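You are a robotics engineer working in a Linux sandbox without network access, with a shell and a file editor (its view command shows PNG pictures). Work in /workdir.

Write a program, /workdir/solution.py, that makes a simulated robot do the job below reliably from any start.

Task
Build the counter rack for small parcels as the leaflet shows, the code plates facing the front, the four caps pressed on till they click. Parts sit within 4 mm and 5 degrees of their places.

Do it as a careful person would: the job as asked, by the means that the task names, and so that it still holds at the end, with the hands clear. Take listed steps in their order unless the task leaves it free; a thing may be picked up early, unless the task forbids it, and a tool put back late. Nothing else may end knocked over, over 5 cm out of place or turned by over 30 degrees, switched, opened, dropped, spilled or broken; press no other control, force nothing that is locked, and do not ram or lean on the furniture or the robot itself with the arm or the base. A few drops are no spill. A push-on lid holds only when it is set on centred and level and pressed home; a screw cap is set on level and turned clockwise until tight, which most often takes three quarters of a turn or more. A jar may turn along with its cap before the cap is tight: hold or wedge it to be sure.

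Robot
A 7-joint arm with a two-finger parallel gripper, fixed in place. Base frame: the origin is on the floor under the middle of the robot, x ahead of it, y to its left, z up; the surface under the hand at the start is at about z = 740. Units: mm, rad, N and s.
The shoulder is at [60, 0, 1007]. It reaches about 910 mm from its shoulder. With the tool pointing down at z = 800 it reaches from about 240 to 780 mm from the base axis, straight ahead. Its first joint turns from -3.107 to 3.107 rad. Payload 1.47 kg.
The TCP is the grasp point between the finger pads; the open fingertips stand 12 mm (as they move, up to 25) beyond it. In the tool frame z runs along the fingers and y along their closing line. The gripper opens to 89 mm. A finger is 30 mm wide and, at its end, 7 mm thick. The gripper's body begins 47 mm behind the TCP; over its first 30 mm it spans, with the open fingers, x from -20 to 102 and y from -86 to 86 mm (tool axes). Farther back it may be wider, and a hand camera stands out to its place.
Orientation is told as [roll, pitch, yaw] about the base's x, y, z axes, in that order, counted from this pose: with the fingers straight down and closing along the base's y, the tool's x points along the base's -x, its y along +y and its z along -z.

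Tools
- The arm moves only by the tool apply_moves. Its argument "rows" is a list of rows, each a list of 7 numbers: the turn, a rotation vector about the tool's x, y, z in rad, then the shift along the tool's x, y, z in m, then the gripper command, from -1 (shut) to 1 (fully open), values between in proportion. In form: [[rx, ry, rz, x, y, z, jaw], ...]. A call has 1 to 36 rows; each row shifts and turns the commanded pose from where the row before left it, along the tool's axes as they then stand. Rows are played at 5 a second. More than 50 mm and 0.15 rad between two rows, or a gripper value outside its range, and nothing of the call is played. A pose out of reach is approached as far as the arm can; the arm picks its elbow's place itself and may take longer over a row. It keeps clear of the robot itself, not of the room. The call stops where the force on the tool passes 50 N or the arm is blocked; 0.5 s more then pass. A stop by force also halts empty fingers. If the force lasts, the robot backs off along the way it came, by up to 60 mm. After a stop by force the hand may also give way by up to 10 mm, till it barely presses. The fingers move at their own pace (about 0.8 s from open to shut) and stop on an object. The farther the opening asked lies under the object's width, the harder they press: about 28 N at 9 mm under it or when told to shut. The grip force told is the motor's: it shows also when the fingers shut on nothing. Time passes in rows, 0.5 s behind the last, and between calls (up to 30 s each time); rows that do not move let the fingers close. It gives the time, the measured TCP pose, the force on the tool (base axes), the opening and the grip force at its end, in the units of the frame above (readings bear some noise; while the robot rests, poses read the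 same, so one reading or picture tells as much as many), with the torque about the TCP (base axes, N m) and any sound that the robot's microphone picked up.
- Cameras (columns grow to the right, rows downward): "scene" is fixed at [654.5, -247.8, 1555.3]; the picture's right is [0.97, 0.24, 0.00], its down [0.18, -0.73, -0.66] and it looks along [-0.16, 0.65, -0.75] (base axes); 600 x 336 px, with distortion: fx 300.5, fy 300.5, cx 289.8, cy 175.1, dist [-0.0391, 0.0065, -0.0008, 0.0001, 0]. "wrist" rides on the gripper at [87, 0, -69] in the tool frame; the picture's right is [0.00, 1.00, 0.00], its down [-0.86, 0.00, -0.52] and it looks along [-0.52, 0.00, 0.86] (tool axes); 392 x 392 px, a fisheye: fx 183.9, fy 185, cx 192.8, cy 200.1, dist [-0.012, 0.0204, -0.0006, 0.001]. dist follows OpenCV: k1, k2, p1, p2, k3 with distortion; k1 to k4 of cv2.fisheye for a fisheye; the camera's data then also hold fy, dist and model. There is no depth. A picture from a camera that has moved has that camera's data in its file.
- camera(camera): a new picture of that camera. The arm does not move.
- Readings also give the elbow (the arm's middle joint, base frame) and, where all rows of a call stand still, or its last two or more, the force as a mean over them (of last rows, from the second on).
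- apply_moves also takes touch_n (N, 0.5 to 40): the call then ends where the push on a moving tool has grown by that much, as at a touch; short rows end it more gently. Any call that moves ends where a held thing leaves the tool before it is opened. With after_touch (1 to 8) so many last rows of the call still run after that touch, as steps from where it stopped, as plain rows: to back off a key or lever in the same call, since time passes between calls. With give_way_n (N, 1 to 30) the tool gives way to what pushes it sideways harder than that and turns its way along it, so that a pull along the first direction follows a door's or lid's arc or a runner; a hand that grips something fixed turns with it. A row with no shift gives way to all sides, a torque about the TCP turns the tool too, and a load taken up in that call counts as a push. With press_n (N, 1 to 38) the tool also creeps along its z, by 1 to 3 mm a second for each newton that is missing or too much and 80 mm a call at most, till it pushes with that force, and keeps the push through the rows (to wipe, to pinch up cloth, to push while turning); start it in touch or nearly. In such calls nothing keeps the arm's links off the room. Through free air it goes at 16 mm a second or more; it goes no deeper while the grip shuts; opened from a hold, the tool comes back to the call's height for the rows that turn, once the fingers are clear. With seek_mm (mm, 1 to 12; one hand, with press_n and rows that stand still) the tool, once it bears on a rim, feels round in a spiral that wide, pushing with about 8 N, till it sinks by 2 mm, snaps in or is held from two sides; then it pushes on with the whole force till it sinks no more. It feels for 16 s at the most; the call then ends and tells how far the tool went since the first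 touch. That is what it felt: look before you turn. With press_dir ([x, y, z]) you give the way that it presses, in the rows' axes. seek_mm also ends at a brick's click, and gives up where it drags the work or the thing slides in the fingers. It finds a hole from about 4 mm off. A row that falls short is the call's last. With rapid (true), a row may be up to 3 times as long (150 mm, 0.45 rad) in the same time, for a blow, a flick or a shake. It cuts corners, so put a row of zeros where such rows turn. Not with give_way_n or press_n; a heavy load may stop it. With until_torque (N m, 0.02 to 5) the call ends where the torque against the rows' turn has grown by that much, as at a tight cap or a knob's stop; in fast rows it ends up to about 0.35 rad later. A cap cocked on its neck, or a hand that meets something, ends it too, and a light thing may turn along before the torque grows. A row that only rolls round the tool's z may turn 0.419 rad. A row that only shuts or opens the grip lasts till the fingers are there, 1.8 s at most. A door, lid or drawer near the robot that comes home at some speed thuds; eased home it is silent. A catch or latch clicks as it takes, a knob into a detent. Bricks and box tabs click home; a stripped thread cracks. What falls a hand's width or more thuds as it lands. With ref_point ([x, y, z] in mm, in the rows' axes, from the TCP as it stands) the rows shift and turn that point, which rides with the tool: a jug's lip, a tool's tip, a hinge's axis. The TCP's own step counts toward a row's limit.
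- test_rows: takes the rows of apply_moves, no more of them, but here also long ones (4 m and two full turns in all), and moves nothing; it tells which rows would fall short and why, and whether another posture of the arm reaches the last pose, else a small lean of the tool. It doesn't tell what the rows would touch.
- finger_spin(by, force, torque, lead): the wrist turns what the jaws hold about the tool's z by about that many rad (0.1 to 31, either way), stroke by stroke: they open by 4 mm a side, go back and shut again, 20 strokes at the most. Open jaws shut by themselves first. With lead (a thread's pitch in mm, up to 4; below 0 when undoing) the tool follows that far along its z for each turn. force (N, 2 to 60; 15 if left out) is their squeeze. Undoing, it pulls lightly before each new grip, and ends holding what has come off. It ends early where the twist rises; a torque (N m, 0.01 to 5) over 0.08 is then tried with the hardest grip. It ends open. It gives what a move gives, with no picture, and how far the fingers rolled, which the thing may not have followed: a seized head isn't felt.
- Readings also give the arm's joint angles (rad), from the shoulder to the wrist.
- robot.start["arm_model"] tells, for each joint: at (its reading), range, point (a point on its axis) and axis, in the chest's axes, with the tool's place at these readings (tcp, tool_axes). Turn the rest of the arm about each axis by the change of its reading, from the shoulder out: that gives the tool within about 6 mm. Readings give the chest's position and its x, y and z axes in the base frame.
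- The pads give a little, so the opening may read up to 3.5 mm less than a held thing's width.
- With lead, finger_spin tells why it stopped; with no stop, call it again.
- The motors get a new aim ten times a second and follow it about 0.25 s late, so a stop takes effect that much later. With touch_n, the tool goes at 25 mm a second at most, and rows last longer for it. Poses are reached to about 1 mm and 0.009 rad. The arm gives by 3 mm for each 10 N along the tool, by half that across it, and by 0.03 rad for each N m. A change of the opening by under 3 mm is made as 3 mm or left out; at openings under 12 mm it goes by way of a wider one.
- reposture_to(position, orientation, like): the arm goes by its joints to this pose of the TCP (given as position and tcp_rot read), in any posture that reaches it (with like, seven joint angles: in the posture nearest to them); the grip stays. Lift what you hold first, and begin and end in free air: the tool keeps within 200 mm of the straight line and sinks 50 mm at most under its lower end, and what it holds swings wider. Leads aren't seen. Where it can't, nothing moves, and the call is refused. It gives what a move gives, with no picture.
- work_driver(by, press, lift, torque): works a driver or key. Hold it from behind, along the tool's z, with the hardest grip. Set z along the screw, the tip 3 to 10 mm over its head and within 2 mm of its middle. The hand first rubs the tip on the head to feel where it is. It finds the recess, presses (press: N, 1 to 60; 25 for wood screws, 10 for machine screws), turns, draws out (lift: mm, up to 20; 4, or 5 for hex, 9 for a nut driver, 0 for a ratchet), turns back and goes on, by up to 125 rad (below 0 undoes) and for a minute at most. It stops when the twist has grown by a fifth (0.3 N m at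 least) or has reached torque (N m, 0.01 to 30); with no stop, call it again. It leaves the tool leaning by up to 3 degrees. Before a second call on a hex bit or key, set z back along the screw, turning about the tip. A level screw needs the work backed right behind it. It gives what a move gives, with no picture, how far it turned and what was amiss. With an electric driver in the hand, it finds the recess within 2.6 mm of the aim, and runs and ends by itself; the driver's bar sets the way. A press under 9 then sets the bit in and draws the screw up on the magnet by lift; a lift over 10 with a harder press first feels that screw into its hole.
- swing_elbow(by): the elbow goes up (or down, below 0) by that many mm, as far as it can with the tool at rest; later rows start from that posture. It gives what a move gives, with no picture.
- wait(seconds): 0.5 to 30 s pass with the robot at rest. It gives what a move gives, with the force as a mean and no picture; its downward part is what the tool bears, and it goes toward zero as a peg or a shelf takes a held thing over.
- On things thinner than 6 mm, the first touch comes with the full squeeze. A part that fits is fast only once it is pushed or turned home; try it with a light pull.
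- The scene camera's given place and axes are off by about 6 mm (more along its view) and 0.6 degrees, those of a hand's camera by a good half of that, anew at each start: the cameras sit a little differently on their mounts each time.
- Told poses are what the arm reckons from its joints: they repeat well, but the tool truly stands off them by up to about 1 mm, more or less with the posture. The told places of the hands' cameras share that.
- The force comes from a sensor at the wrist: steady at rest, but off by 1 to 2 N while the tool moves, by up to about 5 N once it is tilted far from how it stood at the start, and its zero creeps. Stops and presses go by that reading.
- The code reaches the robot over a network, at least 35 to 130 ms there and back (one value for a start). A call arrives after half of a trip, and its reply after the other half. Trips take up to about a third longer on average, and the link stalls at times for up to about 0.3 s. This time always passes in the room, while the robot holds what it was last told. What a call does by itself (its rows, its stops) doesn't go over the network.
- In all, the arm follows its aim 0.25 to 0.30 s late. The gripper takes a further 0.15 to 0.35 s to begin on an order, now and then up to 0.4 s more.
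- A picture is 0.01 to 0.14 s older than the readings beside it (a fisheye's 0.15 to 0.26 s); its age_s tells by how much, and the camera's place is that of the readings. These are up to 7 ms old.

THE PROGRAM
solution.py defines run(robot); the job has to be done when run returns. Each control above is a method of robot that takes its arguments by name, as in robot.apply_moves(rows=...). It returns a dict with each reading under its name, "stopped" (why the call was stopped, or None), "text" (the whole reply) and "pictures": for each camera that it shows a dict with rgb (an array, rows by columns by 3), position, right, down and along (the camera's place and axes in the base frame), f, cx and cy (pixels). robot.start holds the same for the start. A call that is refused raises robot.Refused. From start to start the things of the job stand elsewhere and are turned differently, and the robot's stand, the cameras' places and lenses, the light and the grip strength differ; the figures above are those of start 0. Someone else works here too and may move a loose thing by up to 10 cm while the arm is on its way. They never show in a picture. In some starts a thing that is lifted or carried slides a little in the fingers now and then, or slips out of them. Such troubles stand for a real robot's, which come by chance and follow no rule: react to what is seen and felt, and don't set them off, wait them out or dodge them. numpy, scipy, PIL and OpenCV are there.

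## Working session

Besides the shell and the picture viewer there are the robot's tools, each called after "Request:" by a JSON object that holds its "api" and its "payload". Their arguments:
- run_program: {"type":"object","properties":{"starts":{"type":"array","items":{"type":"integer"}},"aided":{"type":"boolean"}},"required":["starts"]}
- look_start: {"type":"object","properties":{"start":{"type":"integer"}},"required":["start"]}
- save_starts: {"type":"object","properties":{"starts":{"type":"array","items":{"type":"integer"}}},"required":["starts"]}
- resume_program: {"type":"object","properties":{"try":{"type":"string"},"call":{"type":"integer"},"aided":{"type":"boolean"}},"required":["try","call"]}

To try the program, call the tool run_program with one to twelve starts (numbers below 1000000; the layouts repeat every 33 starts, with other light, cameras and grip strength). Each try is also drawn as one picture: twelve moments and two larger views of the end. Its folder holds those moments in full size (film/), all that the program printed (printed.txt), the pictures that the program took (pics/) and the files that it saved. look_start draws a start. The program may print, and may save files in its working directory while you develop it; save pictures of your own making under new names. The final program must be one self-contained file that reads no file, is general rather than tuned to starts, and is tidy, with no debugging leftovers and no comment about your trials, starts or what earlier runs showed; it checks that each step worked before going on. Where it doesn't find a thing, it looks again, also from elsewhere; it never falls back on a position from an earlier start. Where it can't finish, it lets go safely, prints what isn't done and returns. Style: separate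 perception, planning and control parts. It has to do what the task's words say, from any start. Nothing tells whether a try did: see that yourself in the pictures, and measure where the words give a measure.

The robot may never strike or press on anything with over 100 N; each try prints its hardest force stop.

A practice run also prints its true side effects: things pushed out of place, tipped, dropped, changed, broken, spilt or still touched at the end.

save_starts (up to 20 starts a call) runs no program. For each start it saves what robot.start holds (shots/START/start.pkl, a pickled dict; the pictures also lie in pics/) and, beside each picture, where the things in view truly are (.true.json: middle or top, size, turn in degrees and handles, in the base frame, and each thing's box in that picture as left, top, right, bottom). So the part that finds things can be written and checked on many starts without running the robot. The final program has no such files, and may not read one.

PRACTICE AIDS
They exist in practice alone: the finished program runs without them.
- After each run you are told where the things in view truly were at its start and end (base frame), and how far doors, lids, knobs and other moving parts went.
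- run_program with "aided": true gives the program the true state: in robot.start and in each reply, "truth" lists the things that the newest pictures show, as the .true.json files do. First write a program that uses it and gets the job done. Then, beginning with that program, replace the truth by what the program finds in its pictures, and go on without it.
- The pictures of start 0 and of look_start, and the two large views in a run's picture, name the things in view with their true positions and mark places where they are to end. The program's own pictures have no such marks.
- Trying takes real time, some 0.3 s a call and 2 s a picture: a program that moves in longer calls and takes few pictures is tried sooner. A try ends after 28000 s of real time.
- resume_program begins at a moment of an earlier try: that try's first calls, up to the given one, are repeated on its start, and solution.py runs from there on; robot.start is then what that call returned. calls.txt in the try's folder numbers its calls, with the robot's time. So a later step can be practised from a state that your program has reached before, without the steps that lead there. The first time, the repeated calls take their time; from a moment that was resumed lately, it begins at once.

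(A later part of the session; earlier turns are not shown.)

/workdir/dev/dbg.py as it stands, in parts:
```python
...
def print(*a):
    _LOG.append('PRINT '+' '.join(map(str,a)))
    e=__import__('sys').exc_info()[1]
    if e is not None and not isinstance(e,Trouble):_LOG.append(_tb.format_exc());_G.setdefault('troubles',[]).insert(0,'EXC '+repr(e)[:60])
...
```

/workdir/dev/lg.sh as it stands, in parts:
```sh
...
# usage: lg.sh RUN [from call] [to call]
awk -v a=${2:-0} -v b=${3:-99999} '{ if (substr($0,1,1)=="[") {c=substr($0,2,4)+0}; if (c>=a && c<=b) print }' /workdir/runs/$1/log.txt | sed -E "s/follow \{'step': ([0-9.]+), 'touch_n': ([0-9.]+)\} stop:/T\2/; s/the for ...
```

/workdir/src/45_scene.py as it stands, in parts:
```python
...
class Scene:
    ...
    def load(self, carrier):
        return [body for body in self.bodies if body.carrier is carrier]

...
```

Request:
{"api": "run_program", "payload": {"starts": [223,224,225,226,227,228,229,230,231,232,233,234]}}

```text
start 223: the program ran to its end; ended at 1072 s after 478 calls; force stops 0; side effects: none; picture: runs/051_start223/film.png
truly, at the start (base frame, mm): rack base middle [712.0, 27.0, 762.0], turned 88.0 degrees; rack post middle [748.0, 263.0, 833.0], turned -90.0 degrees; rack post middle [748.0, 211.0, 833.0], turned -90.0 degrees; rack post middle [692.0, 263.0, 833.0], turned -90.0 degrees; rack post middle [692.0, 211.0, 833.0], turned -90.0 degrees; front beam middle [434.0, 55.0, 753.0], turned -88.0 degrees; rear beam middle [528.0, -12.0, 753.0], turned -110.0 degrees; shelf panel middle [492.0, 362.0, 759.0], turned -67.0 degrees; wire back middle [802.0, 353.0, 766.0], turned -180.0 degrees; shelf divider middle [690.0, -198.0, 768.0], turned -90.0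 degrees; shelf divider middle [690.0, -238.0, 768.0], turned -90.0 degrees; shelf divider middle [690.0, -278.0, 768.0], turned -90.0 degrees; shelf divider middle [690.0, -318.0, 768.0], turned -90.0 degrees; shelf divider middle [690.0, -358.0, 768.0], turned -90.0 degrees; code plate middle [575.0, -226.0, 763.0], turned -90.0 degrees; code plate middle [575.0, -330.0, 763.0], turned -90.0 degrees
truly, at the end (base frame, mm): rack base middle [683.0, 5.0, 762.0], turned 88.0 degrees; rack post middle [625.0, 132.0, 843.0], turned -92.0 degrees; rack post middle [748.0, 128.0, 843.0], turned -92.0 degrees; rack post middle [617.0, -118.0, 843.0], turned -92.0 degrees; rack post middle [740.0, -122.0, 843.0], turned -92.0 degrees; front beam middle [747.0, 4.0, 853.0], turned 88.0 degrees; rear beam middle [622.0, 7.0, 853.0], turned -92.0 degrees; shelf panel middle [683.0, 6.0, 865.0], turned -92.0 degrees; wire back middle [802.0, 353.0, 766.0], turned -180.0 degrees; shelf divider middle [681.0, -51.0, 779.0], turned -92.0 degrees; shelf divider middle [682.0, 5.0, 779.0], turned -92.0 degrees; shelf divider middle [684.0, 61.0, 779.0], turned -92.0 degrees; shelf divider middle [690.0, -318.0, 768.0], turned -90.0 degrees; shelf divider middle [690.0, -358.0, 768.0], turned -90.0 degrees; code plate middle [575.0, -330.0, 763.0], turned -90.0 degrees; post cap middle [493.0, -228.0, 747.0], turned -73.0 degrees
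seated 11 calls 479 cpu 434 troubles ['slid divider 4*1', 'slid post 22*1', 'purple code plate cannot be grippe*24']

start 224: the program ran to its end; ended at 816 s after 403 calls; force stops 0; side effects: none; picture: runs/051_start224/film.png
truly, at the start (base frame, mm): rack base middle [436.0, 390.0, 762.0], turned -37.0 degrees; rack post middle [308.0, 609.0, 833.0], turned -45.0 degrees; rack post middle [344.0, 572.0, 833.0], turned -45.0 degrees; rack post middle [268.0, 569.0, 833.0], turned -45.0 degrees; rack post middle [305.0, 532.0, 833.0], turned -45.0 degrees; front beam middle [241.0, 244.0, 753.0], turned -32.0 degrees; rear beam middle [308.0, 313.0, 753.0], turned 140.0 degrees; shelf panel middle [143.0, 489.0, 764.0], turned 45.0 degrees; wire back middle [80.0, 617.0, 766.0], turned 44.0 degrees; shelf divider middle [593.0, 242.0, 768.0], turned -45.0 degrees; shelf divider middle [621.0, 214.0, 768.0], turned -45.0 degrees; shelf divider middle [649.0, 185.0, 768.0], turned -45.0 degrees; shelf divider middle [677.0, 157.0, 768.0], turned -45.0 degrees; shelf divider middle [706.0, 129.0, 768.0], turned -45.0 degrees; code plate middle [531.0, 141.0, 763.0], turned -45.0 degrees; code plate middle [605.0, 67.0, 763.0], turned -45.0 degrees
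truly, at the end (base frame, mm): rack base middle [436.0, 390.0, 762.0], turned -37.0 degrees; rack post middle [573.0, 365.0, 843.0], turned -37.0 degrees; rack post middle [373.0, 515.0, 843.0], turned -37.0 degrees; rack post middle [498.0, 266.0, 843.0], turned -37.0 degrees; rack post middle [298.0, 416.0, 843.0], turned -37.0 degrees; front beam middle [397.0, 340.0, 853.0], turned -37.0 degrees; rear beam middle [473.0, 440.0, 853.0], turned 143.0 degrees; shelf panel middle [435.0, 390.0, 866.0], turned -37.0 degrees; wire back middle [473.0, 440.0, 892.0], turned -37.0 degrees; shelf divider middle [390.0, 424.0, 779.0], turned -37.0 degrees; shelf divider middle [435.0, 390.0, 779.0], turned -37.0 degrees; shelf divider middle [405.0, 413.0, 887.0], turned -37.0 degrees; shelf divider middle [465.0, 367.0, 887.0], turned -37.0 degrees; code plate middle [391.0, 331.0, 774.0], turned -37.0 degrees; code plate middle [392.0, 331.0, 861.0], turned -37.0 degrees; post cap middle [298.0, 416.0, 928.0], turned -37.0 degrees
seated 19 calls 404 cpu 145 troubles ['cap did not come between the finge*1']

start 225: the program ran to its end; ended at 754 s after 386 calls; force stops 0; side effects: none; picture: runs/051_start225/film.png
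truly, at the start (base frame, mm): rack base middle [522.0, 340.0, 762.0], turned -43.0 degrees; rack post middle [378.0, 609.0, 833.0], turned -45.0 degrees; rack post middle [415.0, 572.0, 833.0], turned -45.0 degrees; rack post middle [339.0, 569.0, 833.0], turned -45.0 degrees; rack post middle [375.0, 532.0, 833.0], turned -45.0 degrees; front beam middle [312.0, 263.0, 753.0], turned -34.0 degrees; rear beam middle [450.0, 237.0, 753.0], turned 133.0 degrees; shelf panel middle [243.0, 676.0, 749.0], turned 17.0 degrees; wire back middle [557.0, 515.0, 766.0], turned 141.0 degrees; shelf divider middle [663.0, 242.0, 768.0], turned -45.0 degrees; shelf divider middle [692.0, 214.0, 768.0], turned -45.0 degrees; shelf divider middle [720.0, 185.0, 768.0], turned -45.0 degrees; shelf divider middle [748.0, 157.0, 768.0], turned -45.0 degrees; shelf divider middle [776.0, 129.0, 768.0], turned -45.0 degrees; code plate middle [602.0, 141.0, 763.0], turned -45.0 degrees; code plate middle [675.0, 67.0, 763.0], turned -45.0 degrees
truly, at the end (base frame, mm): rack base middle [522.0, 340.0, 762.0], turned -43.0 degrees; rack post middle [571.0, 210.0, 843.0], turned -43.0 degrees; rack post middle [473.0, 471.0, 843.0], turned -43.0 degrees; rack post middle [389.0, 381.0, 843.0], turned -43.0 degrees; front beam middle [478.0, 294.0, 853.0], turned -43.0 degrees; rear beam middle [564.0, 385.0, 853.0], turned 137.0 degrees; shelf panel middle [522.0, 340.0, 865.0], turned -44.0 degrees; wire back middle [565.0, 386.0, 892.0], turned 137.0 degrees; shelf divider middle [495.0, 367.0, 887.0], turned -44.0 degrees; shelf divider middle [550.0, 314.0, 887.0], turned -44.0 degrees; code plate middle [471.0, 287.0, 774.0], turned -43.0 degrees; code plate middle [472.0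, 287.0, 861.0], turned -43.0 degrees; post cap middle [389.0, 381.0, 928.0], turned -43.0 degrees; post cap middle [571.0, 210.0, 928.0], turned -44.0 degrees; post cap middle [473.0, 471.0, 928.0], turned -42.0 degrees; post cap middle [655.0, 300.0, 928.0], turned -43.0 degrees
seated 19 calls 387 cpu 127 troubles []

start 226: the program ran to its end; ended at 792 s after 401 calls; force stops 0; side effects: none; picture: runs/051_start226/film.png
truly, at the start (base frame, mm): rack base middle [385.0, 432.0, 762.0], turned -29.0 degrees; rack post middle [237.0, 680.0, 833.0], turned -45.0 degrees; rack post middle [274.0, 643.0, 833.0], turned -45.0 degrees; rack post middle [197.0, 640.0, 833.0], turned -45.0 degrees; rack post middle [234.0, 603.0, 833.0], turned -45.0 degrees; front beam middle [148.0, 334.0, 753.0], turned 139.0 degrees; rear beam middle [252.0, 329.0, 753.0], turned -49.0 degrees; shelf panel middle [72.0, 560.0, 764.0], turned 45.0 degrees; wire back middle [44.0, 755.0, 766.0], turned -121.0 degrees; shelf divider middle [522.0, 313.0, 768.0], turned -45.0 degrees; shelf divider middle [550.0, 284.0, 768.0], turned -45.0 degrees; shelf divider middle [578.0, 256.0, 768.0], turned -45.0 degrees; shelf divider middle [607.0, 228.0, 768.0], turned -45.0 degrees; shelf divider middle [635.0, 199.0, 768.0], turned -45.0 degrees; code plate middle [460.0, 211.0, 763.0], turned -45.0 degrees; code plate middle [534.0, 138.0, 763.0], turned -45.0 degrees
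truly, at the end (base frame, mm): rack base middle [385.0, 432.0, 762.0], turned -29.0 degrees; rack post middle [524.0, 426.0, 844.0], turned -29.0 degrees; rack post middle [464.0, 317.0, 843.0], turned -29.0 degrees; rack post middle [305.0, 547.0, 843.0], turned -29.0 degrees; rack post middle [245.0, 438.0, 843.0], turned -29.0 degrees; front beam middle [354.0, 376.0, 853.0], turned -29.0 degrees; rear beam middle [414.0, 486.0, 853.0], turned 151.0 degrees; shelf panel middle [384.0, 432.0, 865.0], turned -29.0 degrees; wire back middle [415.0, 486.0, 892.0], turned 151.0 degrees; shelf divider middle [335.0, 459.0, 779.0], turned -29.0 degrees; shelf divider middle [385.0, 431.0, 779.0], turned -29.0 degrees; shelf divider middle [351.0, 450.0, 887.0], turned -29.0 degrees; shelf divider middle [418.0, 413.0, 887.0], turned -29.0 degrees; code plate middle [349.0, 367.0, 774.0], turned -29.0 degrees; code plate middle [349.0, 367.0, 861.0], turned -29.0 degrees; post cap middle [305.0, 547.0, 928.0], turned -28.0 degrees
seated 19 calls 402 cpu 155 troubles ['cap is not where it was seen*1']

start 227: the program ran to its end; ended at 768 s after 390 calls; force stops 0; side effects: none; picture: runs/051_start227/film.png
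truly, at the start (base frame, mm): rack base middle [484.0, 400.0, 762.0], turned -48.0 degrees; rack post middle [343.0, 644.0, 833.0], turned -45.0 degrees; rack post middle [380.0, 607.0, 833.0], turned -45.0 degrees; rack post middle [303.0, 605.0, 833.0], turned -45.0 degrees; rack post middle [340.0, 568.0, 833.0], turned -45.0 degrees; front beam middle [270.0, 320.0, 753.0], turned -39.0 degrees; rear beam middle [357.0, 336.0, 753.0], turned 135.0 degrees; shelf panel middle [178.0, 525.0, 764.0], turned 45.0 degrees; wire back middle [205.0, 768.0, 766.0], turned 42.0 degrees; shelf divider middle [628.0, 277.0, 768.0], turned -45.0 degrees; shelf divider middle [656.0, 249.0, 768.0], turned -45.0 degrees; shelf divider middle [684.0, 221.0, 768.0], turned -45.0 degrees; shelf divider middle [713.0, 192.0, 768.0], turned -45.0 degrees; shelf divider middle [741.0, 164.0, 768.0], turned -45.0 degrees; code plate middle [566.0, 176.0, 763.0], turned -45.0 degrees; code plate middle [640.0, 103.0, 763.0], turned -45.0 degrees
truly, at the end (base frame, mm): rack base middle [484.0, 400.0, 762.0], turned -48.0 degrees; rack post middle [614.0, 347.0, 843.0], turned -48.0 degrees; rack post middle [447.0, 534.0, 843.0], turned -48.0 degrees; rack post middle [521.0, 265.0, 843.0], turned -48.0 degrees; rack post middle [355.0, 452.0, 843.0], turned -48.0 degrees; front beam middle [436.0, 357.0, 853.0], turned -48.0 degrees; rear beam middle [530.0, 441.0, 853.0], turned 132.0 degrees; shelf panel middle [484.0, 400.0, 865.0], turned -48.0 degrees; wire back middle [530.0, 441.0, 892.0], turned 132.0 degrees; shelf divider middle [459.0, 428.0, 887.0], turned -48.0 degrees; shelf divider middle [510.0, 372.0, 887.0], turned -48.0 degrees; code plate middle [429.0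, 350.0, 774.0], turned -48.0 degrees; code plate middle [429.0, 351.0, 861.0], turned -48.0 degrees; post cap middle [355.0, 452.0, 928.0], turned -48.0 degrees; post cap middle [521.0, 265.0, 928.0], turned -48.0 degrees; post cap middle [447.0, 534.0, 928.0], turned -48.0 degrees
seated 19 calls 391 cpu 126 troubles ['slid green code plate 16*1']

start 228: the program ran to its end; ended at 3042 s after 1130 calls; force stops 0; side effects: rack cap0 on the floor; picture: runs/051_start228/film.png
truly, at the start (base frame, mm): rack base middle [491.0, 397.0, 762.0], turned 144.0 degrees; rack post middle [343.0, 644.0, 833.0], turned -45.0 degrees; rack post middle [380.0, 607.0, 833.0], turned -45.0 degrees; rack post middle [303.0, 605.0, 833.0], turned -45.0 degrees; rack post middle [340.0, 568.0, 833.0], turned -45.0 degrees; front beam middle [331.0, 262.0, 753.0], turned -48.0 degrees; rear beam middle [370.0, 308.0, 753.0], turned 139.0 degrees; shelf panel middle [178.0, 525.0, 764.0], turned 45.0 degrees; wire back middle [79.0, 631.0, 766.0], turned -113.0 degrees; shelf divider middle [628.0, 277.0, 768.0], turned -45.0 degrees; shelf divider middle [656.0, 249.0, 768.0], turned -45.0 degrees; shelf divider middle [684.0, 221.0, 768.0], turned -45.0 degrees; shelf divider middle [713.0, 192.0, 768.0], turned -45.0 degrees; shelf divider middle [741.0, 164.0, 768.0], turned -45.0 degrees; code plate middle [566.0, 176.0, 763.0], turned -45.0 degrees; code plate middle [640.0, 103.0, 763.0], turned -45.0 degrees
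truly, at the end (base frame, mm): rack base middle [491.0, 397.0, 762.0], turned 144.0 degrees; rack post middle [353.0, 420.0, 843.0], turned -36.0 degrees; rack post middle [426.0, 520.0, 843.0], turned -36.0 degrees; rack post middle [556.0, 273.0, 843.0], turned -36.0 degrees; rack post middle [628.0, 374.0, 843.0], turned -36.0 degrees; front beam middle [528.0, 449.0, 853.0], turned 144.0 degrees; rear beam middle [455.0, 348.0, 853.0], turned -36.0 degrees; shelf panel middle [491.0, 397.0, 865.0], turned -36.0 degrees; wire back middle [454.0, 346.0, 892.0], turned -36.0 degrees; shelf divider middle [536.0, 364.0, 779.0], turned -36.0 degrees; shelf divider middle [491.0, 397.0, 779.0], turned -36.0 degrees; shelf divider middle [445.0, 429.0, 779.0], turned -36.0 degrees; shelf divider middle [522.0, 375.0, 887.0], turned -36.0 degrees; shelf divider middle [460.0, 419.0, 887.0], turned -36.0 degrees; code plate middle [534.0, 458.0, 861.0], turned 144.0 degrees; post cap middle [584.0, 63.0, 747.0], turned -79.0 degrees
seated 15 calls 1131 cpu 874 troubles ['divider slipped out of the fingers*1', 'slid post 11*1', 'slid wire back 6*1', 'cap slipped out of the fingers*1', 'posture*2', 'p was not found*23']

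start 229: the program ran to its end; ended at 747 s after 386 calls; force stops 0; side effects: none; picture: runs/051_start229/film.png
truly, at the start (base frame, mm): rack base middle [489.0, 370.0, 762.0], turned -46.0 degrees; rack post middle [378.0, 609.0, 833.0], turned -45.0 degrees; rack post middle [415.0, 572.0, 833.0], turned -45.0 degrees; rack post middle [339.0, 569.0, 833.0], turned -45.0 degrees; rack post middle [375.0, 532.0, 833.0], turned -45.0 degrees; front beam middle [363.0, 204.0, 753.0], turned -38.0 degrees; rear beam middle [486.0, 189.0, 753.0], turned 128.0 degrees; shelf panel middle [214.0, 489.0, 764.0], turned 45.0 degrees; wire back middle [174.0, 662.0, 766.0], turned -143.0 degrees; shelf divider middle [663.0, 242.0, 768.0], turned -45.0 degrees; shelf divider middle [692.0, 214.0, 768.0], turned -45.0 degrees; shelf divider middle [720.0, 185.0, 768.0], turned -45.0 degrees; shelf divider middle [748.0, 157.0, 768.0], turned -45.0 degrees; shelf divider middle [776.0, 129.0, 768.0], turned -45.0 degrees; code plate middle [602.0, 141.0, 763.0], turned -45.0 degrees; code plate middle [675.0, 67.0, 763.0], turned -45.0 degrees
truly, at the end (base frame, mm): rack base middle [489.0, 370.0, 762.0], turned -46.0 degrees; rack post middle [621.0, 324.0, 843.0], turned -46.0 degrees; rack post middle [532.0, 238.0, 843.0], turned -46.0 degrees; rack post middle [447.0, 503.0, 843.0], turned -46.0 degrees; rack post middle [358.0, 417.0, 843.0], turned -46.0 degrees; front beam middle [443.0, 326.0, 853.0], turned -46.0 degrees; rear beam middle [533.0, 413.0, 853.0], turned 134.0 degrees; shelf panel middle [489.0, 370.0, 865.0], turned -46.0 degrees; wire back middle [534.0, 414.0, 892.0], turned 134.0 degrees; shelf divider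 middle [463.0, 397.0, 887.0], turned -46.0 degrees; shelf divider middle [516.0, 343.0, 887.0], turned -46.0 degrees; code plate middle [436.0, 319.0, 774.0], turned -45.0 degrees; code plate middle [436.0, 319.0, 861.0], turned -46.0 degrees; post cap middle [358.0, 417.0, 928.0], turned -46.0 degrees; post cap middle [447.0, 503.0, 928.0], turned -46.0 degrees; post cap middle [621.0, 324.0, 928.0], turned -46.0 degrees
seated 19 calls 387 cpu 136 troubles []

start 230: the program ran to its end; ended at 942 s after 444 calls; force stops 0; side effects: none; picture: runs/051_start230/film.png
truly, at the start (base frame, mm): rack base middle [554.0, 367.0, 762.0], turned -40.0 degrees; rack post middle [414.0, 573.0, 833.0], turned -45.0 degrees; rack post middle [450.0, 537.0, 833.0], turned -45.0 degrees; rack post middle [374.0, 534.0, 833.0], turned -45.0 degrees; rack post middle [411.0, 497.0, 833.0], turned -45.0 degrees; front beam middle [359.0, 215.0, 753.0], turned -53.0 degrees; rear beam middle [455.0, 253.0, 753.0], turned 146.0 degrees; shelf panel middle [249.0, 454.0, 764.0], turned 45.0 degrees; wire back middle [171.0, 556.0, 766.0], turned 59.0 degrees; shelf divider middle [699.0, 206.0, 768.0], turned -45.0 degrees; shelf divider middle [727.0, 178.0, 768.0], turned -45.0 degrees; shelf divider middle [755.0, 150.0, 768.0], turned -45.0 degrees; shelf divider middle [783.0, 122.0, 768.0], turned -45.0 degrees; shelf divider middle [812.0, 93.0, 768.0], turned -45.0 degrees; code plate middle [637.0, 105.0, 763.0], turned -45.0 degrees; code plate middle [711.0, 32.0, 763.0], turned -45.0 degrees
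truly, at the end (base frame, mm): rack base middle [544.0, 357.0, 762.0], turned -40.0 degrees; rack post middle [680.0, 324.0, 843.0], turned -40.0 degrees; rack post middle [601.0, 229.0, 843.0], turned -40.0 degrees; rack post middle [488.0, 484.0, 843.0], turned -40.0 degrees; rack post middle [409.0, 389.0, 843.0], turned -40.0 degrees; front beam middle [503.0, 307.0, 853.0], turned -40.0 degrees; rear beam middle [585.0, 404.0, 853.0], turned 140.0 degrees; shelf panel middle [545.0, 357.0, 865.0], turned -40.0 degrees; wire back middle [584.0, 404.0, 892.0], turned -40.0 degrees; shelf divider middle [545.0, 357.0, 779.0], turned -40.0 degrees; shelf divider middle [588.0, 321.0, 779.0], turned -40.0 degrees; shelf divider middle [516.0, 382.0, 887.0], turned -40.0 degrees; shelf divider middle [574.0, 332.0, 887.0], turned -40.0 degrees; code plate middle [498.0, 300.0, 774.0], turned -40.0 degrees; code plate middle [498.0, 300.0, 861.0], turned -40.0 degrees; post cap middle [409.0, 389.0, 928.0], turned -40.0 degrees
seated 19 calls 445 cpu 202 troubles ['front beam did not come between th*1', 'slid divider 30*1', 'divider slid in the fingers*1']

start 231: the program ran to its end; ended at 1262 s after 542 calls; force stops 0; side effects: none; picture: runs/051_start231/film.png
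truly, at the start (base frame, mm): rack base middle [470.0, 412.0, 762.0], turned -47.0 degrees; rack post middle [343.0, 644.0, 833.0], turned -45.0 degrees; rack post middle [380.0, 607.0, 833.0], turned -45.0 degrees; rack post middle [303.0, 605.0, 833.0], turned -45.0 degrees; rack post middle [340.0, 568.0, 833.0], turned -45.0 degrees; front beam middle [316.0, 242.0, 753.0], turned -51.0 degrees; rear beam middle [371.0, 281.0, 753.0], turned -44.0 degrees; shelf panel middle [178.0, 525.0, 764.0], turned 45.0 degrees; wire back middle [282.0, 821.0, 766.0], turned 61.0 degrees; shelf divider middle [628.0, 277.0, 768.0], turned -45.0 degrees; shelf divider middle [656.0, 249.0, 768.0], turned -45.0 degrees; shelf divider middle [684.0, 221.0, 768.0], turned -45.0 degrees; shelf divider middle [713.0, 192.0, 768.0], turned -45.0 degrees; shelf divider middle [741.0, 164.0, 768.0], turned -45.0 degrees; code plate middle [566.0, 176.0, 763.0], turned -45.0 degrees; code plate middle [640.0, 103.0, 763.0], turned -45.0 degrees
truly, at the end (base frame, mm): rack base middle [470.0, 412.0, 762.0], turned -47.0 degrees; rack post middle [600.0, 362.0, 843.0], turned -47.0 degrees; rack post middle [431.0, 546.0, 843.0], turned -47.0 degrees; rack post middle [510.0, 278.0, 843.0], turned -47.0 degrees; rack post middle [340.0, 462.0, 843.0], turned -47.0 degrees; front beam middle [423.0, 368.0, 853.0], turned -47.0 degrees; rear beam middle [515.0, 453.0, 853.0], turned 133.0 degrees; shelf panel middle [470.0, 411.0, 865.0], turned -47.0 degrees; wire back middle [516.0, 454.0, 892.0], turned 133.0 degrees; shelf divider middle [471.0, 412.0, 779.0], turned -47.0 degrees; shelf divider middle [509.0, 371.0, 779.0], turned -48.0 degrees; shelf divider middle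 [445.0, 439.0, 887.0], turned -47.0 degrees; shelf divider middle [497.0, 384.0, 887.0], turned -47.0 degrees; code plate middle [416.0, 361.0, 774.0], turned -47.0 degrees; code plate middle [417.0, 361.0, 861.0], turned -47.0 degrees; post cap middle [340.0, 462.0, 930.0], turned -47.0 degrees
seated 19 calls 543 cpu 352 troubles ['shelf panel slipped out of the fin*1', 'wire back slipped out of the finge*2', 'cap is not where it was seen*1']

start 232: the program ran to its end; ended at 792 s after 395 calls; force stops 0; side effects: none; picture: runs/051_start232/film.png
truly, at the start (base frame, mm): rack base middle [529.0, 441.0, 762.0], turned -55.0 degrees; rack post middle [378.0, 680.0, 833.0], turned -45.0 degrees; rack post middle [415.0, 643.0, 833.0], turned -45.0 degrees; rack post middle [339.0, 640.0, 833.0], turned -45.0 degrees; rack post middle [375.0, 603.0, 833.0], turned -45.0 degrees; front beam middle [362.0, 284.0, 753.0], turned 142.0 degrees; rear beam middle [363.0, 391.0, 753.0], turned 128.0 degrees; shelf panel middle [214.0, 560.0, 764.0], turned 45.0 degrees; wire back middle [143.0, 658.0, 766.0], turned 51.0 degrees; shelf divider middle [663.0, 313.0, 768.0], turned -45.0 degrees; shelf divider middle [692.0, 284.0, 768.0], turned -45.0 degrees; shelf divider middle [720.0, 256.0, 768.0], turned -45.0 degrees; shelf divider middle [748.0, 228.0, 768.0], turned -45.0 degrees; shelf divider middle [776.0, 199.0, 768.0], turned -45.0 degrees; code plate middle [602.0, 211.0, 763.0], turned -45.0 degrees; code plate middle [675.0, 138.0, 763.0], turned -45.0 degrees
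truly, at the end (base frame, mm): rack base middle [505.0, 416.0, 762.0], turned -55.0 degrees; rack post middle [627.0, 349.0, 843.0], turned -55.0 degrees; rack post middle [526.0, 278.0, 843.0], turned -55.0 degrees; rack post middle [485.0, 554.0, 843.0], turned -55.0 degrees; rack post middle [383.0, 483.0, 843.0], turned -55.0 degrees; front beam middle [453.0, 379.0, 853.0], turned -55.0 degrees; rear beam middle [556.0, 452.0, 853.0], turned 125.0 degrees; shelf panel middle [505.0, 416.0, 865.0], turned -55.0 degrees; wire back middle [556.0, 452.0, 892.0], turned 125.0 degrees; shelf divider middle [538.0, 370.0, 779.0], turned -55.0 degrees; shelf divider middle [484.0, 448.0, 887.0], turned -55.0 degrees; shelf divider middle [527.0, 386.0, 887.0], turned -55.0 degrees; code plate middle [444.0, 374.0, 774.0], turned -55.0 degrees; code plate middle [445.0, 373.0, 861.0], turned -55.0 degrees; post cap middle [383.0, 483.0, 928.0], turned 35.0 degrees; post cap middle [485.0, 554.0, 928.0], turned -55.0 degrees
seated 19 calls 396 cpu 128 troubles []

start 233: the program ran to its end; ended at 731 s after 377 calls; force stops 0; side effects: none; picture: runs/051_start233/film.png
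truly, at the start (base frame, mm): rack base middle [558.0, 315.0, 762.0], turned -45.0 degrees; rack post middle [414.0, 573.0, 833.0], turned -45.0 degrees; rack post middle [450.0, 537.0, 833.0], turned -45.0 degrees; rack post middle [374.0, 534.0, 833.0], turned -45.0 degrees; rack post middle [411.0, 497.0, 833.0], turned -45.0 degrees; front beam middle [370.0, 224.0, 753.0], turned -41.0 degrees; rear beam middle [445.0, 245.0, 753.0], turned 141.0 degrees; shelf panel middle [249.0, 454.0, 764.0], turned 45.0 degrees; wire back middle [225.0, 652.0, 766.0], turned -126.0 degrees; shelf divider middle [699.0, 206.0, 768.0], turned -45.0 degrees; shelf divider middle [727.0, 178.0, 768.0], turned -45.0 degrees; shelf divider middle [755.0, 150.0, 768.0], turned -45.0 degrees; shelf divider middle [783.0, 122.0, 768.0], turned -45.0 degrees; shelf divider middle [812.0, 93.0, 768.0], turned -45.0 degrees; code plate middle [637.0, 105.0, 763.0], turned -45.0 degrees; code plate middle [711.0, 32.0, 763.0], turned -45.0 degrees
truly, at the end (base frame, mm): rack base middle [558.0, 315.0, 762.0], turned -45.0 degrees; rack post middle [690.0, 269.0, 843.0], turned -46.0 degrees; rack post middle [602.0, 182.0, 843.0], turned -45.0 degrees; rack post middle [514.0, 447.0, 843.0], turned -45.0 degrees; rack post middle [426.0, 360.0, 843.0], turned -45.0 degrees; front beam middle [513.0, 269.0, 853.0], turned -45.0 degrees; rear beam middle [602.0, 358.0, 853.0], turned 135.0 degrees; shelf panel middle [558.0, 314.0, 865.0], turned -45.0 degrees; wire back middle [602.0, 358.0, 892.0], turned -45.0 degrees; shelf divider middle [518.0, 354.0, 779.0], turned -45.0 degrees; shelf divider middle [558.0, 315.0, 779.0], turned -45.0 degrees; shelf divider middle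 [597.0, 274.0, 779.0], turned -45.0 degrees; shelf divider middle [532.0, 341.0, 887.0], turned -45.0 degrees; shelf divider middle [585.0, 287.0, 887.0], turned -45.0 degrees; code plate middle [505.0, 262.0, 774.0], turned -45.0 degrees; code plate middle [506.0, 262.0, 861.0], turned -45.0 degrees
seated 19 calls 378 cpu 133 troubles []

start 234: the program ran to its end; ended at 735 s after 374 calls; force stops 0; side effects: none; picture: runs/051_start234/film.png
truly, at the start (base frame, mm): rack base middle [539.0, 288.0, 762.0], turned -46.0 degrees; rack post middle [378.0, 538.0, 833.0], turned -45.0 degrees; rack post middle [415.0, 501.0, 833.0], turned -45.0 degrees; rack post middle [339.0, 499.0, 833.0], turned -45.0 degrees; rack post middle [375.0, 462.0, 833.0], turned -45.0 degrees; front beam middle [373.0, 123.0, 753.0], turned -45.0 degrees; rear beam middle [381.0, 191.0, 753.0], turned 139.0 degrees; shelf panel middle [160.0, 382.0, 761.0], turned -33.0 degrees; wire back middle [270.0, 634.0, 766.0], turned -171.0 degrees; shelf divider middle [663.0, 171.0, 768.0], turned -45.0 degrees; shelf divider middle [692.0, 143.0, 768.0], turned -45.0 degrees; shelf divider middle [720.0, 115.0, 768.0], turned -45.0 degrees; shelf divider middle [748.0, 86.0, 768.0], turned -45.0 degrees; shelf divider middle [776.0, 58.0, 768.0], turned -45.0 degrees; code plate middle [602.0, 70.0, 763.0], turned -45.0 degrees; code plate middle [675.0, -4.0, 763.0], turned -45.0 degrees
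truly, at the end (base frame, mm): rack base middle [539.0, 288.0, 762.0], turned -46.0 degrees; rack post middle [671.0, 241.0, 843.0], turned -46.0 degrees; rack post middle [497.0, 420.0, 843.0], turned -46.0 degrees; rack post middle [582.0, 154.0, 843.0], turned -46.0 degrees; rack post middle [408.0, 334.0, 843.0], turned -46.0 degrees; front beam middle [493.0, 243.0, 853.0], turned -46.0 degrees; rear beam middle [584.0, 330.0, 853.0], turned 134.0 degrees; shelf panel middle [540.0, 287.0, 866.0], turned -46.0 degrees; wire back middle [584.0, 331.0, 892.0], turned 134.0 degrees; shelf divider middle [513.0, 314.0, 887.0], turned -46.0 degrees; shelf divider middle [566.0, 260.0, 887.0], turned -46.0 degrees; code plate middle [486.0, 236.0, 774.0], turned -46.0 degrees; code plate middle [487.0, 236.0, 861.0], turned -46.0 degrees; post cap middle [408.0, 335.0, 930.0], turned -46.0 degrees; post cap middle [671.0, 241.0, 928.0], turned -46.0 degrees; post cap middle [497.0, 420.0, 928.0], turned -46.0 degrees
seated 19 calls 375 cpu 132 troubles []
```

```bash
cd /workdir; for r in 231 234 229; do echo == $r; awk '/GRASP cap/{f=1} f' runs/051_start$r/log.txt | grep -E "touch_n': (3|12|21|30)\}|LOWER|SEATED|TROUBLE" | sed 's/follow//; s/he force on the tool//' | cut -c1-170; done
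```

```text
== 231
[440  1046]    {'step': 4, 'touch_n': 3} stop: row 6:  left (-0.3 -0.2 -6.9 | -0.0 -0.1 -0.0) F [0.3 0.3 0.9] w 23.2 
[440  1046] LOWER cap True height -0.1 q [0.9 0.5] 0
[444  1055]    {'step': 2, 'touch_n': 21} stop: row 19t left (0.9 -0.5 -34.2 | 0.1 0.3 0.0) F [0.5 0.1 2.6] w 0.0 
[447  1058] SEATED cap (-0.8 -1.6 0.5 | -0.0 -0.0 0.1)
[461  1088]    {'step': 4, 'touch_n': 3} stop: row 6:  left (1.3 0.3 -8.8 | -0.0 -0.0 -0.2) F [-0.2  0.6  1.2] w 23.2 
[461  1088] LOWER cap True height 1.9 q [0.7 0.5] 1
[465  1098]    {'step': 2, 'touch_n': 21} stop: row 20t left (8.6 -0.5 -32.6 | 0.3 0.8 0.4) F [-0.1 -0.2  2.2] w 0.0 snap
[467  1103]    {'step': 2, 'touch_n': 21} stop: row 17t left (9.5 -0.2 -32.6 | 0.3 0.7 -0.1) F [ 0.  -0.7  2.7] w 0.0 
[470  1106] SEATED cap (-1.6 -1.6 0.6 | 0.1 -0.0 -0.3)
[484  1133]    {'step': 4, 'touch_n': 3} stop: row 6:  left (-0.1 0.4 -8.0 | -0.1 -0.1 0.1) F [0.2 0.5 0.6] w 23.2 
[484  1133] LOWER cap True height 1.0 q [ 0.6 -0.1] 2
[488  1143]    {'step': 2, 'touch_n': 21} stop: row 19t left (2.9 1.2 -32.6 | -0.4 0.6 0.1) F [-0.3  0.3  2.3] w 0.0 snap
[490  1148]    {'step': 2, 'touch_n': 21} stop: row 15t left (2.7 0.9 -32.7 | -0.4 0.3 0.0) F [-0.1  0.4  1.9] w 0.0 
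[493  1150] SEATED cap (1.1 0.1 0.3 | -0.0 0.0 0.2)
[495  1155] TROUBLE the cap is not where it was seen
[528  1235]    {'step': 4, 'touch_n': 3} stop: row 5:  left (1.9 -0.2 -9.4 | -0.0 0.0 -0.3) F [0.2 0.4 1.2] w 23.2 
[529  1237]    {'step': 2, 'touch_n': 12} stop: None left (2.6 0.3 -8.3 | 0.0 0.6 0.3) F [ 0.1  0.4 10.7] w 23.2 
[530  1238] LOWER cap True height 2.5 q [ 0.5 -0. ] 3
[534  1248]    {'step': 2, 'touch_n': 21} stop: row 21t left (9.3 0.5 -32.3 | -0.4 0.8 -0.3) F [-0.3  0.6  2. ] w 0.0 snap
[536  1253]    {'step': 2, 'touch_n': 21} stop: row 17t left (8.8 0.1 -32.2 | -0.2 1.1 -0.3) F [0.1 0.5 2. ] w 0.0 
[539  1256] SEATED cap (-0.7 -2.2 0.5 | 0.0 -0.0 0.0)
== 234
[295   574]    {'step': 4, 'touch_n': 3} stop: row 6:  left (0.7 -0.1 -7.6 | 0.3 0.1 0.2) F [ 0.1 -0.3  0.5] w 23.1 
[295   574] LOWER cap True height -0.2 q [0.5 0. ] 0
[299   584]    {'step': 2, 'touch_n': 21} stop: row 19t left (2.3 0.1 -33.1 | -0.2 0.6 -0.3) F [-0.4 -0.5  1.3] w 0.0 
[302   586] SEATED cap (0.6 -1.0 1.1 | -0.1 0.0 -0.0)
[316   616]    {'step': 4, 'touch_n': 3} stop: row 6:  left (-0.1 0.2 -8.5 | 0.1 -0.0 0.1) F [ 0.  -0.4  0.4] w 23.1 
[316   616] LOWER cap True height 1.5 q [0.3 0.1] 1
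[320   626]    {'step': 2, 'touch_n': 21} stop: row 21t left (2.6 -0.2 -31.9 | -0.3 0.7 0.1) F [-0.2 -0.4  1.7] w 0.0 snap
[322   632]    {'step': 2, 'touch_n': 21} stop: row 17t left (1.2 0.4 -31.9 | -0.2 0.4 0.0) F [-0.5  0.   1.1] w 0.0 
[325   634] SEATED cap (0.6 -0.5 0.5 | -0.0 -0.0 0.0)
[339   662]    {'step': 4, 'touch_n': 3} stop: row 6:  left (0.1 -0.9 -7.9 | -0.1 0.1 -0.2) F [-0.4  0.1  0.7] w 23.1 
[339   662] LOWER cap True height 0.9 q [0.  1.1] 2
[343   674]    {'step': 2, 'touch_n': 21} stop: row 21t left (2.9 1.3 -31.6 | -0.4 1.1 0.4) F [-1.1  0.3  2.5] w 0.0 snap
[345   679]    {'step': 2, 'touch_n': 21} stop: row 16t left (2.7 1.3 -31.3 | -0.4 0.3 0.3) F [-0.5  0.   1.4] w 0.0 
[348   682] SEATED cap (1.1 0.3 0.1 | -0.0 0.1 0.1)
[362   709]    {'step': 4, 'touch_n': 3} stop: row 6:  left (1.7 -0.0 -8.0 | 0.1 -0.2 -0.3) F [-0.1 -0.1  1.2] w 23.1 
[362   709] LOWER cap True height 1.2 q [ 0.2 -0.4] 3
[366   720]    {'step': 2, 'touch_n': 21} stop: row 22t left (8.9 0.9 -31.0 | -0.4 0.9 -0.3) F [-0.7 -0.5  1.3] w 0.0 snap
[368   725]    {'step': 2, 'touch_n': 21} stop: row 18t left (9.7 1.3 -31.0 | -0.9 0.9 0.2) F [-0.3 -0.2  1.9] w 0.0 
[371   728] SEATED cap (0.3 -1.0 0.3 | 0.0 -0.0 -0.1)
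== 229
[301   579]    {'step': 4, 'touch_n': 3} stop: row 5:  left (0.3 -0.0 -10.4 | -0.2 0.3 0.2) F [-0.5 -0.3  0.5] w 23.2 
[301   579] LOWER cap True height 0.9 q [0.3 0.2] 0
[305   589]    {'step': 2, 'touch_n': 21} stop: row 21t left (2.0 -0.7 -31.3 | -0.1 0.5 -0.2) F [-0.4 -0.6  1.8] w 0.0 snap
[307   594]    {'step': 2, 'touch_n': 21} stop: row 15t left (2.7 -0.5 -31.4 | -0.1 0.7 0.1) F [-0.4 -0.6  1.7] w 0.0 
[310   596] SEATED cap (-1.5 -0.2 0.9 | -0.0 0.0 0.0)
[326   628]    {'step': 4, 'touch_n': 3} stop: row 6:  left (0.0 -0.3 -8.4 | -0.3 0.3 0.0) F [-0.2 -0.3  0.4] w 23.2 
[326   628] LOWER cap True height 1.4 q [0.2 0.2] 1
[330   638]    {'step': 2, 'touch_n': 21} stop: row 21t left (1.5 -0.3 -31.2 | 0.0 0.4 0.1) F [-0.4 -0.6  2. ] w 0.0 snap
[332   643]    {'step': 2, 'touch_n': 21} stop: row 17t left (0.5 -0.1 -31.3 | -0.1 0.0 -0.4) F [-0.6 -0.1  1.3] w 0.0 
[335   645] SEATED cap (-0.7 -1.4 0.6 | 0.1 -0.0 0.0)
[349   674]    {'step': 4, 'touch_n': 3} stop: row 5:  left (0.3 -0.1 -8.8 | 0.1 -0.2 -0.1) F [-0.2 -0.3  1.1] w 23.2 
[349   674] LOWER cap True height 1.8 q [ 0.2 -0.3] 2
[353   684]    {'step': 2, 'touch_n': 21} stop: row 21t left (2.1 1.0 -32.5 | -0.6 0.9 0.3) F [-0.6 -0.5  2.1] w 0.0 snap
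[355   689]    {'step': 2, 'touch_n': 21} stop: row 16t left (3.1 1.2 -32.5 | -0.2 0.7 0.0) F [-0.5 -0.4  1.8] w 0.0 
[358   692] SEATED cap (-0.3 0.3 0.8 | -0.1 0.0 0.1)
[372   719]    {'step': 4, 'touch_n': 3} stop: row 5:  left (1.8 -0.0 -10.0 | 0.1 0.1 0.0) F [ 0.1 -0.4  0.7] w 23.2 
[373   721]    {'step': 2, 'touch_n': 12} stop: None left (3.2 0.3 -9.3 | -0.2 0.5 0.0) F [-0.6 -0.6 11.2] w 23.2 
[374   722] LOWER cap True height 3.1 q [ 0.2 -0.2] 3
[378   733]    {'step': 2, 'touch_n': 21} stop: row 22t left (0.8 0.1 -32.3 | -0.3 0.2 0.1) F [ 0.  -0.6  1.2] w 0.0 snap
[380   738]    {'step': 2, 'touch_n': 21} stop: row 18t left (-0.4 0.5 -32.5 | 0.1 0.2 0.1) F [-0.2 -0.5  1.2] w 0.0 
[383   741] SEATED cap (-0.8 -1.6 1.0 | 0.0 -0.0 0.0)
```

View /workdir/runs/051_start234/film.png

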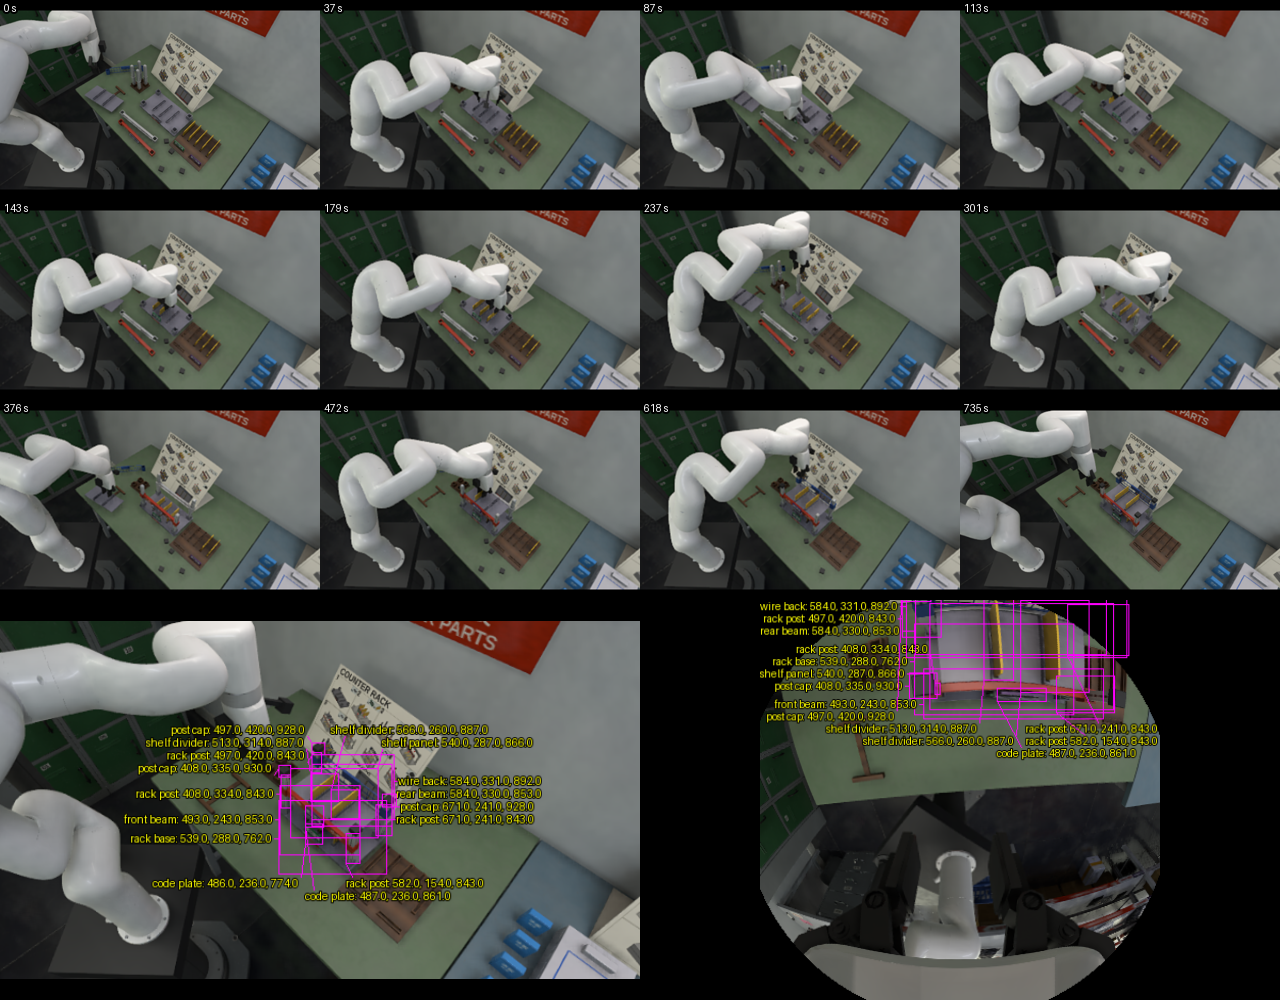

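```bash
cd /workdir; python - <<'E'
import pickle,numpy as np
for d,a,b in (('051_start234',294,301),('051_start234',315,322),('051_start231',439,446),('048_start214',472,480),('048_start222',345,353),('050_start48',301,309)):
    L=pickle.load(open(f'runs/{d}/log.pkl','rb'));print('==',d)
    for i in range(a,b):
        n,k,r=L[i]
        if n=='camera':continue
        rows=np.array(k['rows']);print(i,len(rows),'dz %.1f'%(rows[:,5].sum()*1000),'jaw %.2f'%rows[-1,6],k.get('touch_n'),'z',r['position'][2],'F',r['force'],'w',r['grip_width'],r.get('heard'),str(r['stopped'])[:70])
L=pickle.load(open(f'runs/051_start234/log.pkl','rb'))
for i in (295,296,297,299):print(L[i][2]['text'][:700].replace('\n',' | '))
E
ls runs/048_start214 runs/048_start214/film | head -40
```

```text
== 051_start234
294 2 dz 0.6 jaw -1.00 4 z 964.5 F [0.6, 0.1, -0.3] w 23.1 None None
295 7 dz 22.1 jaw -1.00 3 z 949.7 F [0.1, -0.3, 0.5] w 23.1 None stopped in row 6: the force on the tool changed by as much as was aske
296 5 dz 0.0 jaw 0.01 None z 949.7 F [0.0, -0.2, 0.0] w 44.4 snap None
297 4 dz -36.5 jaw 0.01 None z 986.0 F [-0.1, 0.1, -0.4] w 44.4 None None
298 3 dz 5.6 jaw -1.00 None z 980.4 F [-0.2, -0.5, 0.3] w 0.0 None None
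299 28 dz 51.9 jaw -1.00 21 z 961.7 F [-0.4, -0.5, 1.3] w 0.0 None stopped in row 19: the force on the tool changed by as much as was ask
300 3 dz -8.9 jaw -1.00 None z 970.6 F [-0.1, 0.1, -0.3] w 0.0 None None
== 051_start234
315 2 dz 1.5 jaw -1.00 4 z 963.4 F [0.2, -0.1, -0.1] w 23.1 None None
316 7 dz 21.2 jaw -1.00 3 z 950.4 F [0.0, -0.4, 0.4] w 23.1 None stopped in row 6: the force on the tool changed by as much as was aske
317 5 dz -0.0 jaw 0.01 None z 950.4 F [-0.1, 0.0, -0.3] w 44.4 None None
318 4 dz -36.5 jaw 0.01 None z 986.8 F [-0.3, -0.2, -0.1] w 44.4 None None
319 3 dz 6.3 jaw -1.00 None z 980.9 F [0.0, -0.3, 0.4] w 0.0 None None
320 28 dz 52.1 jaw -1.00 21 z 960.5 F [-0.2, -0.4, 1.7] w 0.0 snap stopped in row 21: the force on the tool changed by as much as was ask
321 3 dz -10.1 jaw -1.00 None z 969.6 F [0.0, -0.2, -0.2] w 0.0 None None
== 051_start231
439 2 dz 2.1 jaw -1.00 4 z 961.5 F [0.6, 0.6, 0.2] w 23.2 None None
440 7 dz 21.0 jaw -1.00 3 z 947.4 F [0.3, 0.3, 0.9] w 23.2 None stopped in row 6: the force on the tool changed by as much as was aske
441 5 dz 0.0 jaw 0.01 None z 947.4 F [0.6, 0.3, 0.1] w 44.4 snap None
442 4 dz -36.5 jaw 0.01 None z 983.6 F [0.5, 0.6, 0.0] w 44.4 None None
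443 3 dz 3.7 jaw -1.00 None z 980.6 F [0.4, 0.5, 0.2] w 0.0 None None
444 28 dz 52.2 jaw -1.00 21 z 962.3 F [0.5, 0.1, 2.6] w 0.0 None stopped in row 19: the force on the tool changed by as much as was ask
445 3 dz -7.8 jaw -1.00 None z 969.4 F [0.6, 0.3, 0.0] w 0.0 None None
== 048_start214
472 7 dz 20.9 jaw -1.00 3 z 950.7 F [-0.2, 0.8, 0.7] w 23.0 None stopped in row 5: the force on the tool changed by as much as was aske
473 6 dz 9.4 jaw -1.00 12 z 950.2 F [-0.9, 0.6, 10.4] w 23.0 None None
474 3 dz -8.9 jaw -1.00 None z 950.4 F [0.0, 1.1, 2.3] w 23.0 None None
475 5 dz 0.0 jaw 0.01 None z 949.7 F [0.0, 0.6, -0.1] w 44.5 snap None
476 4 dz -36.5 jaw 0.01 None z 986.7 F [0.0, 0.7, -0.2] w 44.5 None None
477 3 dz 6.4 jaw -1.00 None z 980.1 F [0.0, 0.6, -0.1] w 0.0 None None
478 28 dz 52.0 jaw -1.00 21 z 962.2 F [-0.6, 0.7, 1.3] w 0.0 None stopped in row 20: the force on the tool changed by as much as was ask
479 3 dz -8.0 jaw -1.00 None z 969.1 F [0.0, 0.7, -0.1] w 0.0 None None
== 048_start222
345 7 dz 20.9 jaw -1.00 3 z 950.1 F [-0.1, 0.0, 0.7] w 23.3 None stopped in row 5: the force on the tool changed by as much as was aske
346 6 dz 9.8 jaw -1.00 12 z 949.9 F [-0.3, -1.1, 11.7] w 23.3 None None
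347 3 dz -9.6 jaw -1.00 None z 950.2 F [0.0, -0.3, 0.9] w 23.3 None None
348 5 dz 0.0 jaw 0.01 None z 950.2 F [0.1, -0.2, 0.5] w 44.4 snap None
349 4 dz -36.5 jaw 0.01 None z 986.2 F [-0.3, -0.1, 0.6] w 44.4 None None
350 3 dz 7.4 jaw -1.00 None z 979.3 F [-0.3, 0.5, 0.6] w 0.0 None None
351 28 dz 52.1 jaw -1.00 21 z 961.6 F [0.1, -0.3, 1.4] w 0.0 None stopped in row 21: the force on the tool changed by as much as was ask
352 3 dz -7.4 jaw -1.00 None z 968.0 F [0.0, 0.1, 0.3] w 0.0 None None
== 050_start48
301 2 dz 1.4 jaw -1.00 4 z 961.0 F [-0.4, -0.3, -0.2] w 23.2 None None
302 7 dz 21.0 jaw -1.00 3 z 950.1 F [-0.7, 0.2, 0.6] w 23.2 None stopped in row 5: the force on the tool changed by as much as was aske
303 7 dz 10.1 jaw -1.00 12 z 948.8 F [-1.4, -1.0, -0.6] w 23.2 snap stopped in row 7: the force on the tool changed by as much as was aske
304 5 dz 0.0 jaw 0.01 None z 949.8 F [-0.4, 0.1, -0.1] w 44.3 None None
305 4 dz -36.5 jaw 0.01 None z 986.0 F [-0.4, 0.1, -0.2] w 44.3 None None
306 3 dz 6.7 jaw -1.00 None z 979.1 F [-0.8, 0.0, -0.3] w 0.0 None None
307 27 dz 52.0 jaw -1.00 21 z 960.6 F [-0.4, -0.3, 1.0] w 0.0 None stopped in row 17: the force on the tool changed by as much as was ask
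308 3 dz -8.6 jaw -1.00 None z 969.0 F [-0.7, 0.0, -0.1] w 0.0 None None
clock: 573.8 | position: [407.6, 334.4, 949.7] | tcp_rot: [-0.002, 0.0, -2.373] | force: [0.1, -0.3, 0.5] | ft_torque: [0.04, 0.03, 0.02] | grip_width: 23.1 | finger_force: 28.0 | joint angles: [0.316, 0.065, 0.459, 2.023, -0.031, 1.059, 0.023] | elbow: [115.0, 42.8, 1296.0] | joints allow a turn about the tool's z of: [2.967, -2.967] | chest position: [-0.1, -0.1, 1007.0] | chest axes: [[1.0, 0.0, 0.0], [0.0, 1.0, 0.0], [0.0, 0.0, 1.0]] | stopped in row 6: the force on the tool changed by as much as was asked; the commanded pose now lies on the row's line, as far along as the tool got
clock: 575.8 | position: [407.6, 334.3, 949.7] | tcp_rot: [-0.002, 0.002, -2.373] | force: [0.0, -0.2, 0.0] | mean force: [0.15, -0.31, -0.03] | ft_torque: [0.04, -0.01, 0.02] | grip_width: 44.4 | finger_force: 0.1 | joint angles: [0.316, 0.065, 0.459, 2.025, -0.031, 1.059, 0.023] | elbow: [115.0, 42.8, 1296.0] | joints allow a turn about the tool's z of: [2.967, -2.967] | chest position: [-0.1, -0.1, 1007.0] | chest axes: [[1.0, 0.0, 0.0], [0.0, 1.0, 0.0], [0.0, 0.0, 1.0]] | heard: snap
clock: 577.2 | position: [407.3, 334.3, 986.0] | tcp_rot: [0.005, -0.002, -2.374] | force: [-0.1, 0.1, -0.4] | ft_torque: [0.0, -0.01, 0.01] | grip_width: 44.4 | finger_force: 0.1 | joint angles: [0.316, 0.033, 0.459, 1.95, -0.023, 1.164, 0.016] | elbow: [106.9, 40.1, 1297.9] | joints allow a turn about the tool's z of: [2.967, -2.967] | chest position: [-0.1, -0.1, 1007.0] | chest axes: [[1.0, 0.0, 0.0], [0.0, 1.0, 0.0], [0.0, 0.0, 1.0]]
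clock: 583.5 | position: [409.5, 336.0, 961.7] | tcp_rot: [0.007, 0.007, -2.365] | force: [-0.4, -0.5, 1.3] | ft_torque: [0.03, 0.02, 0.01] | grip_width: 0.0 | finger_force: 22.2 | joint angles: [0.319, 0.058, 0.459, 1.997, -0.037, 1.086, 0.017] | elbow: [112.8, 41.9, 1296.9] | joints allow a turn about the tool's z of: [2.967, -2.967] | chest position: [-0.1, -0.1, 1007.0] | chest axes: [[1.0, 0.0, 0.0], [0.0, 1.0, 0.0], [0.0, 0.0, 1.0]] | stopped in row 19: the force on the tool changed by as much as was asked; the commanded pose now lies on the row's line, as far along as the tool got
runs/048_start214:
calls.txt
film
film.png
fits.pkl
hunts.pkl
log.pkl
log.txt
pics
printed.txt
solution.py
states.pkl

runs/048_start214/film:
00_0s.png
01_39s.png
02_79s.png
03_139s.png
04_183s.png
05_239s.png
06_297s.png
07_369s.png
08_461s.png
09_642s.png
10_794s.png
11_978s.png
```

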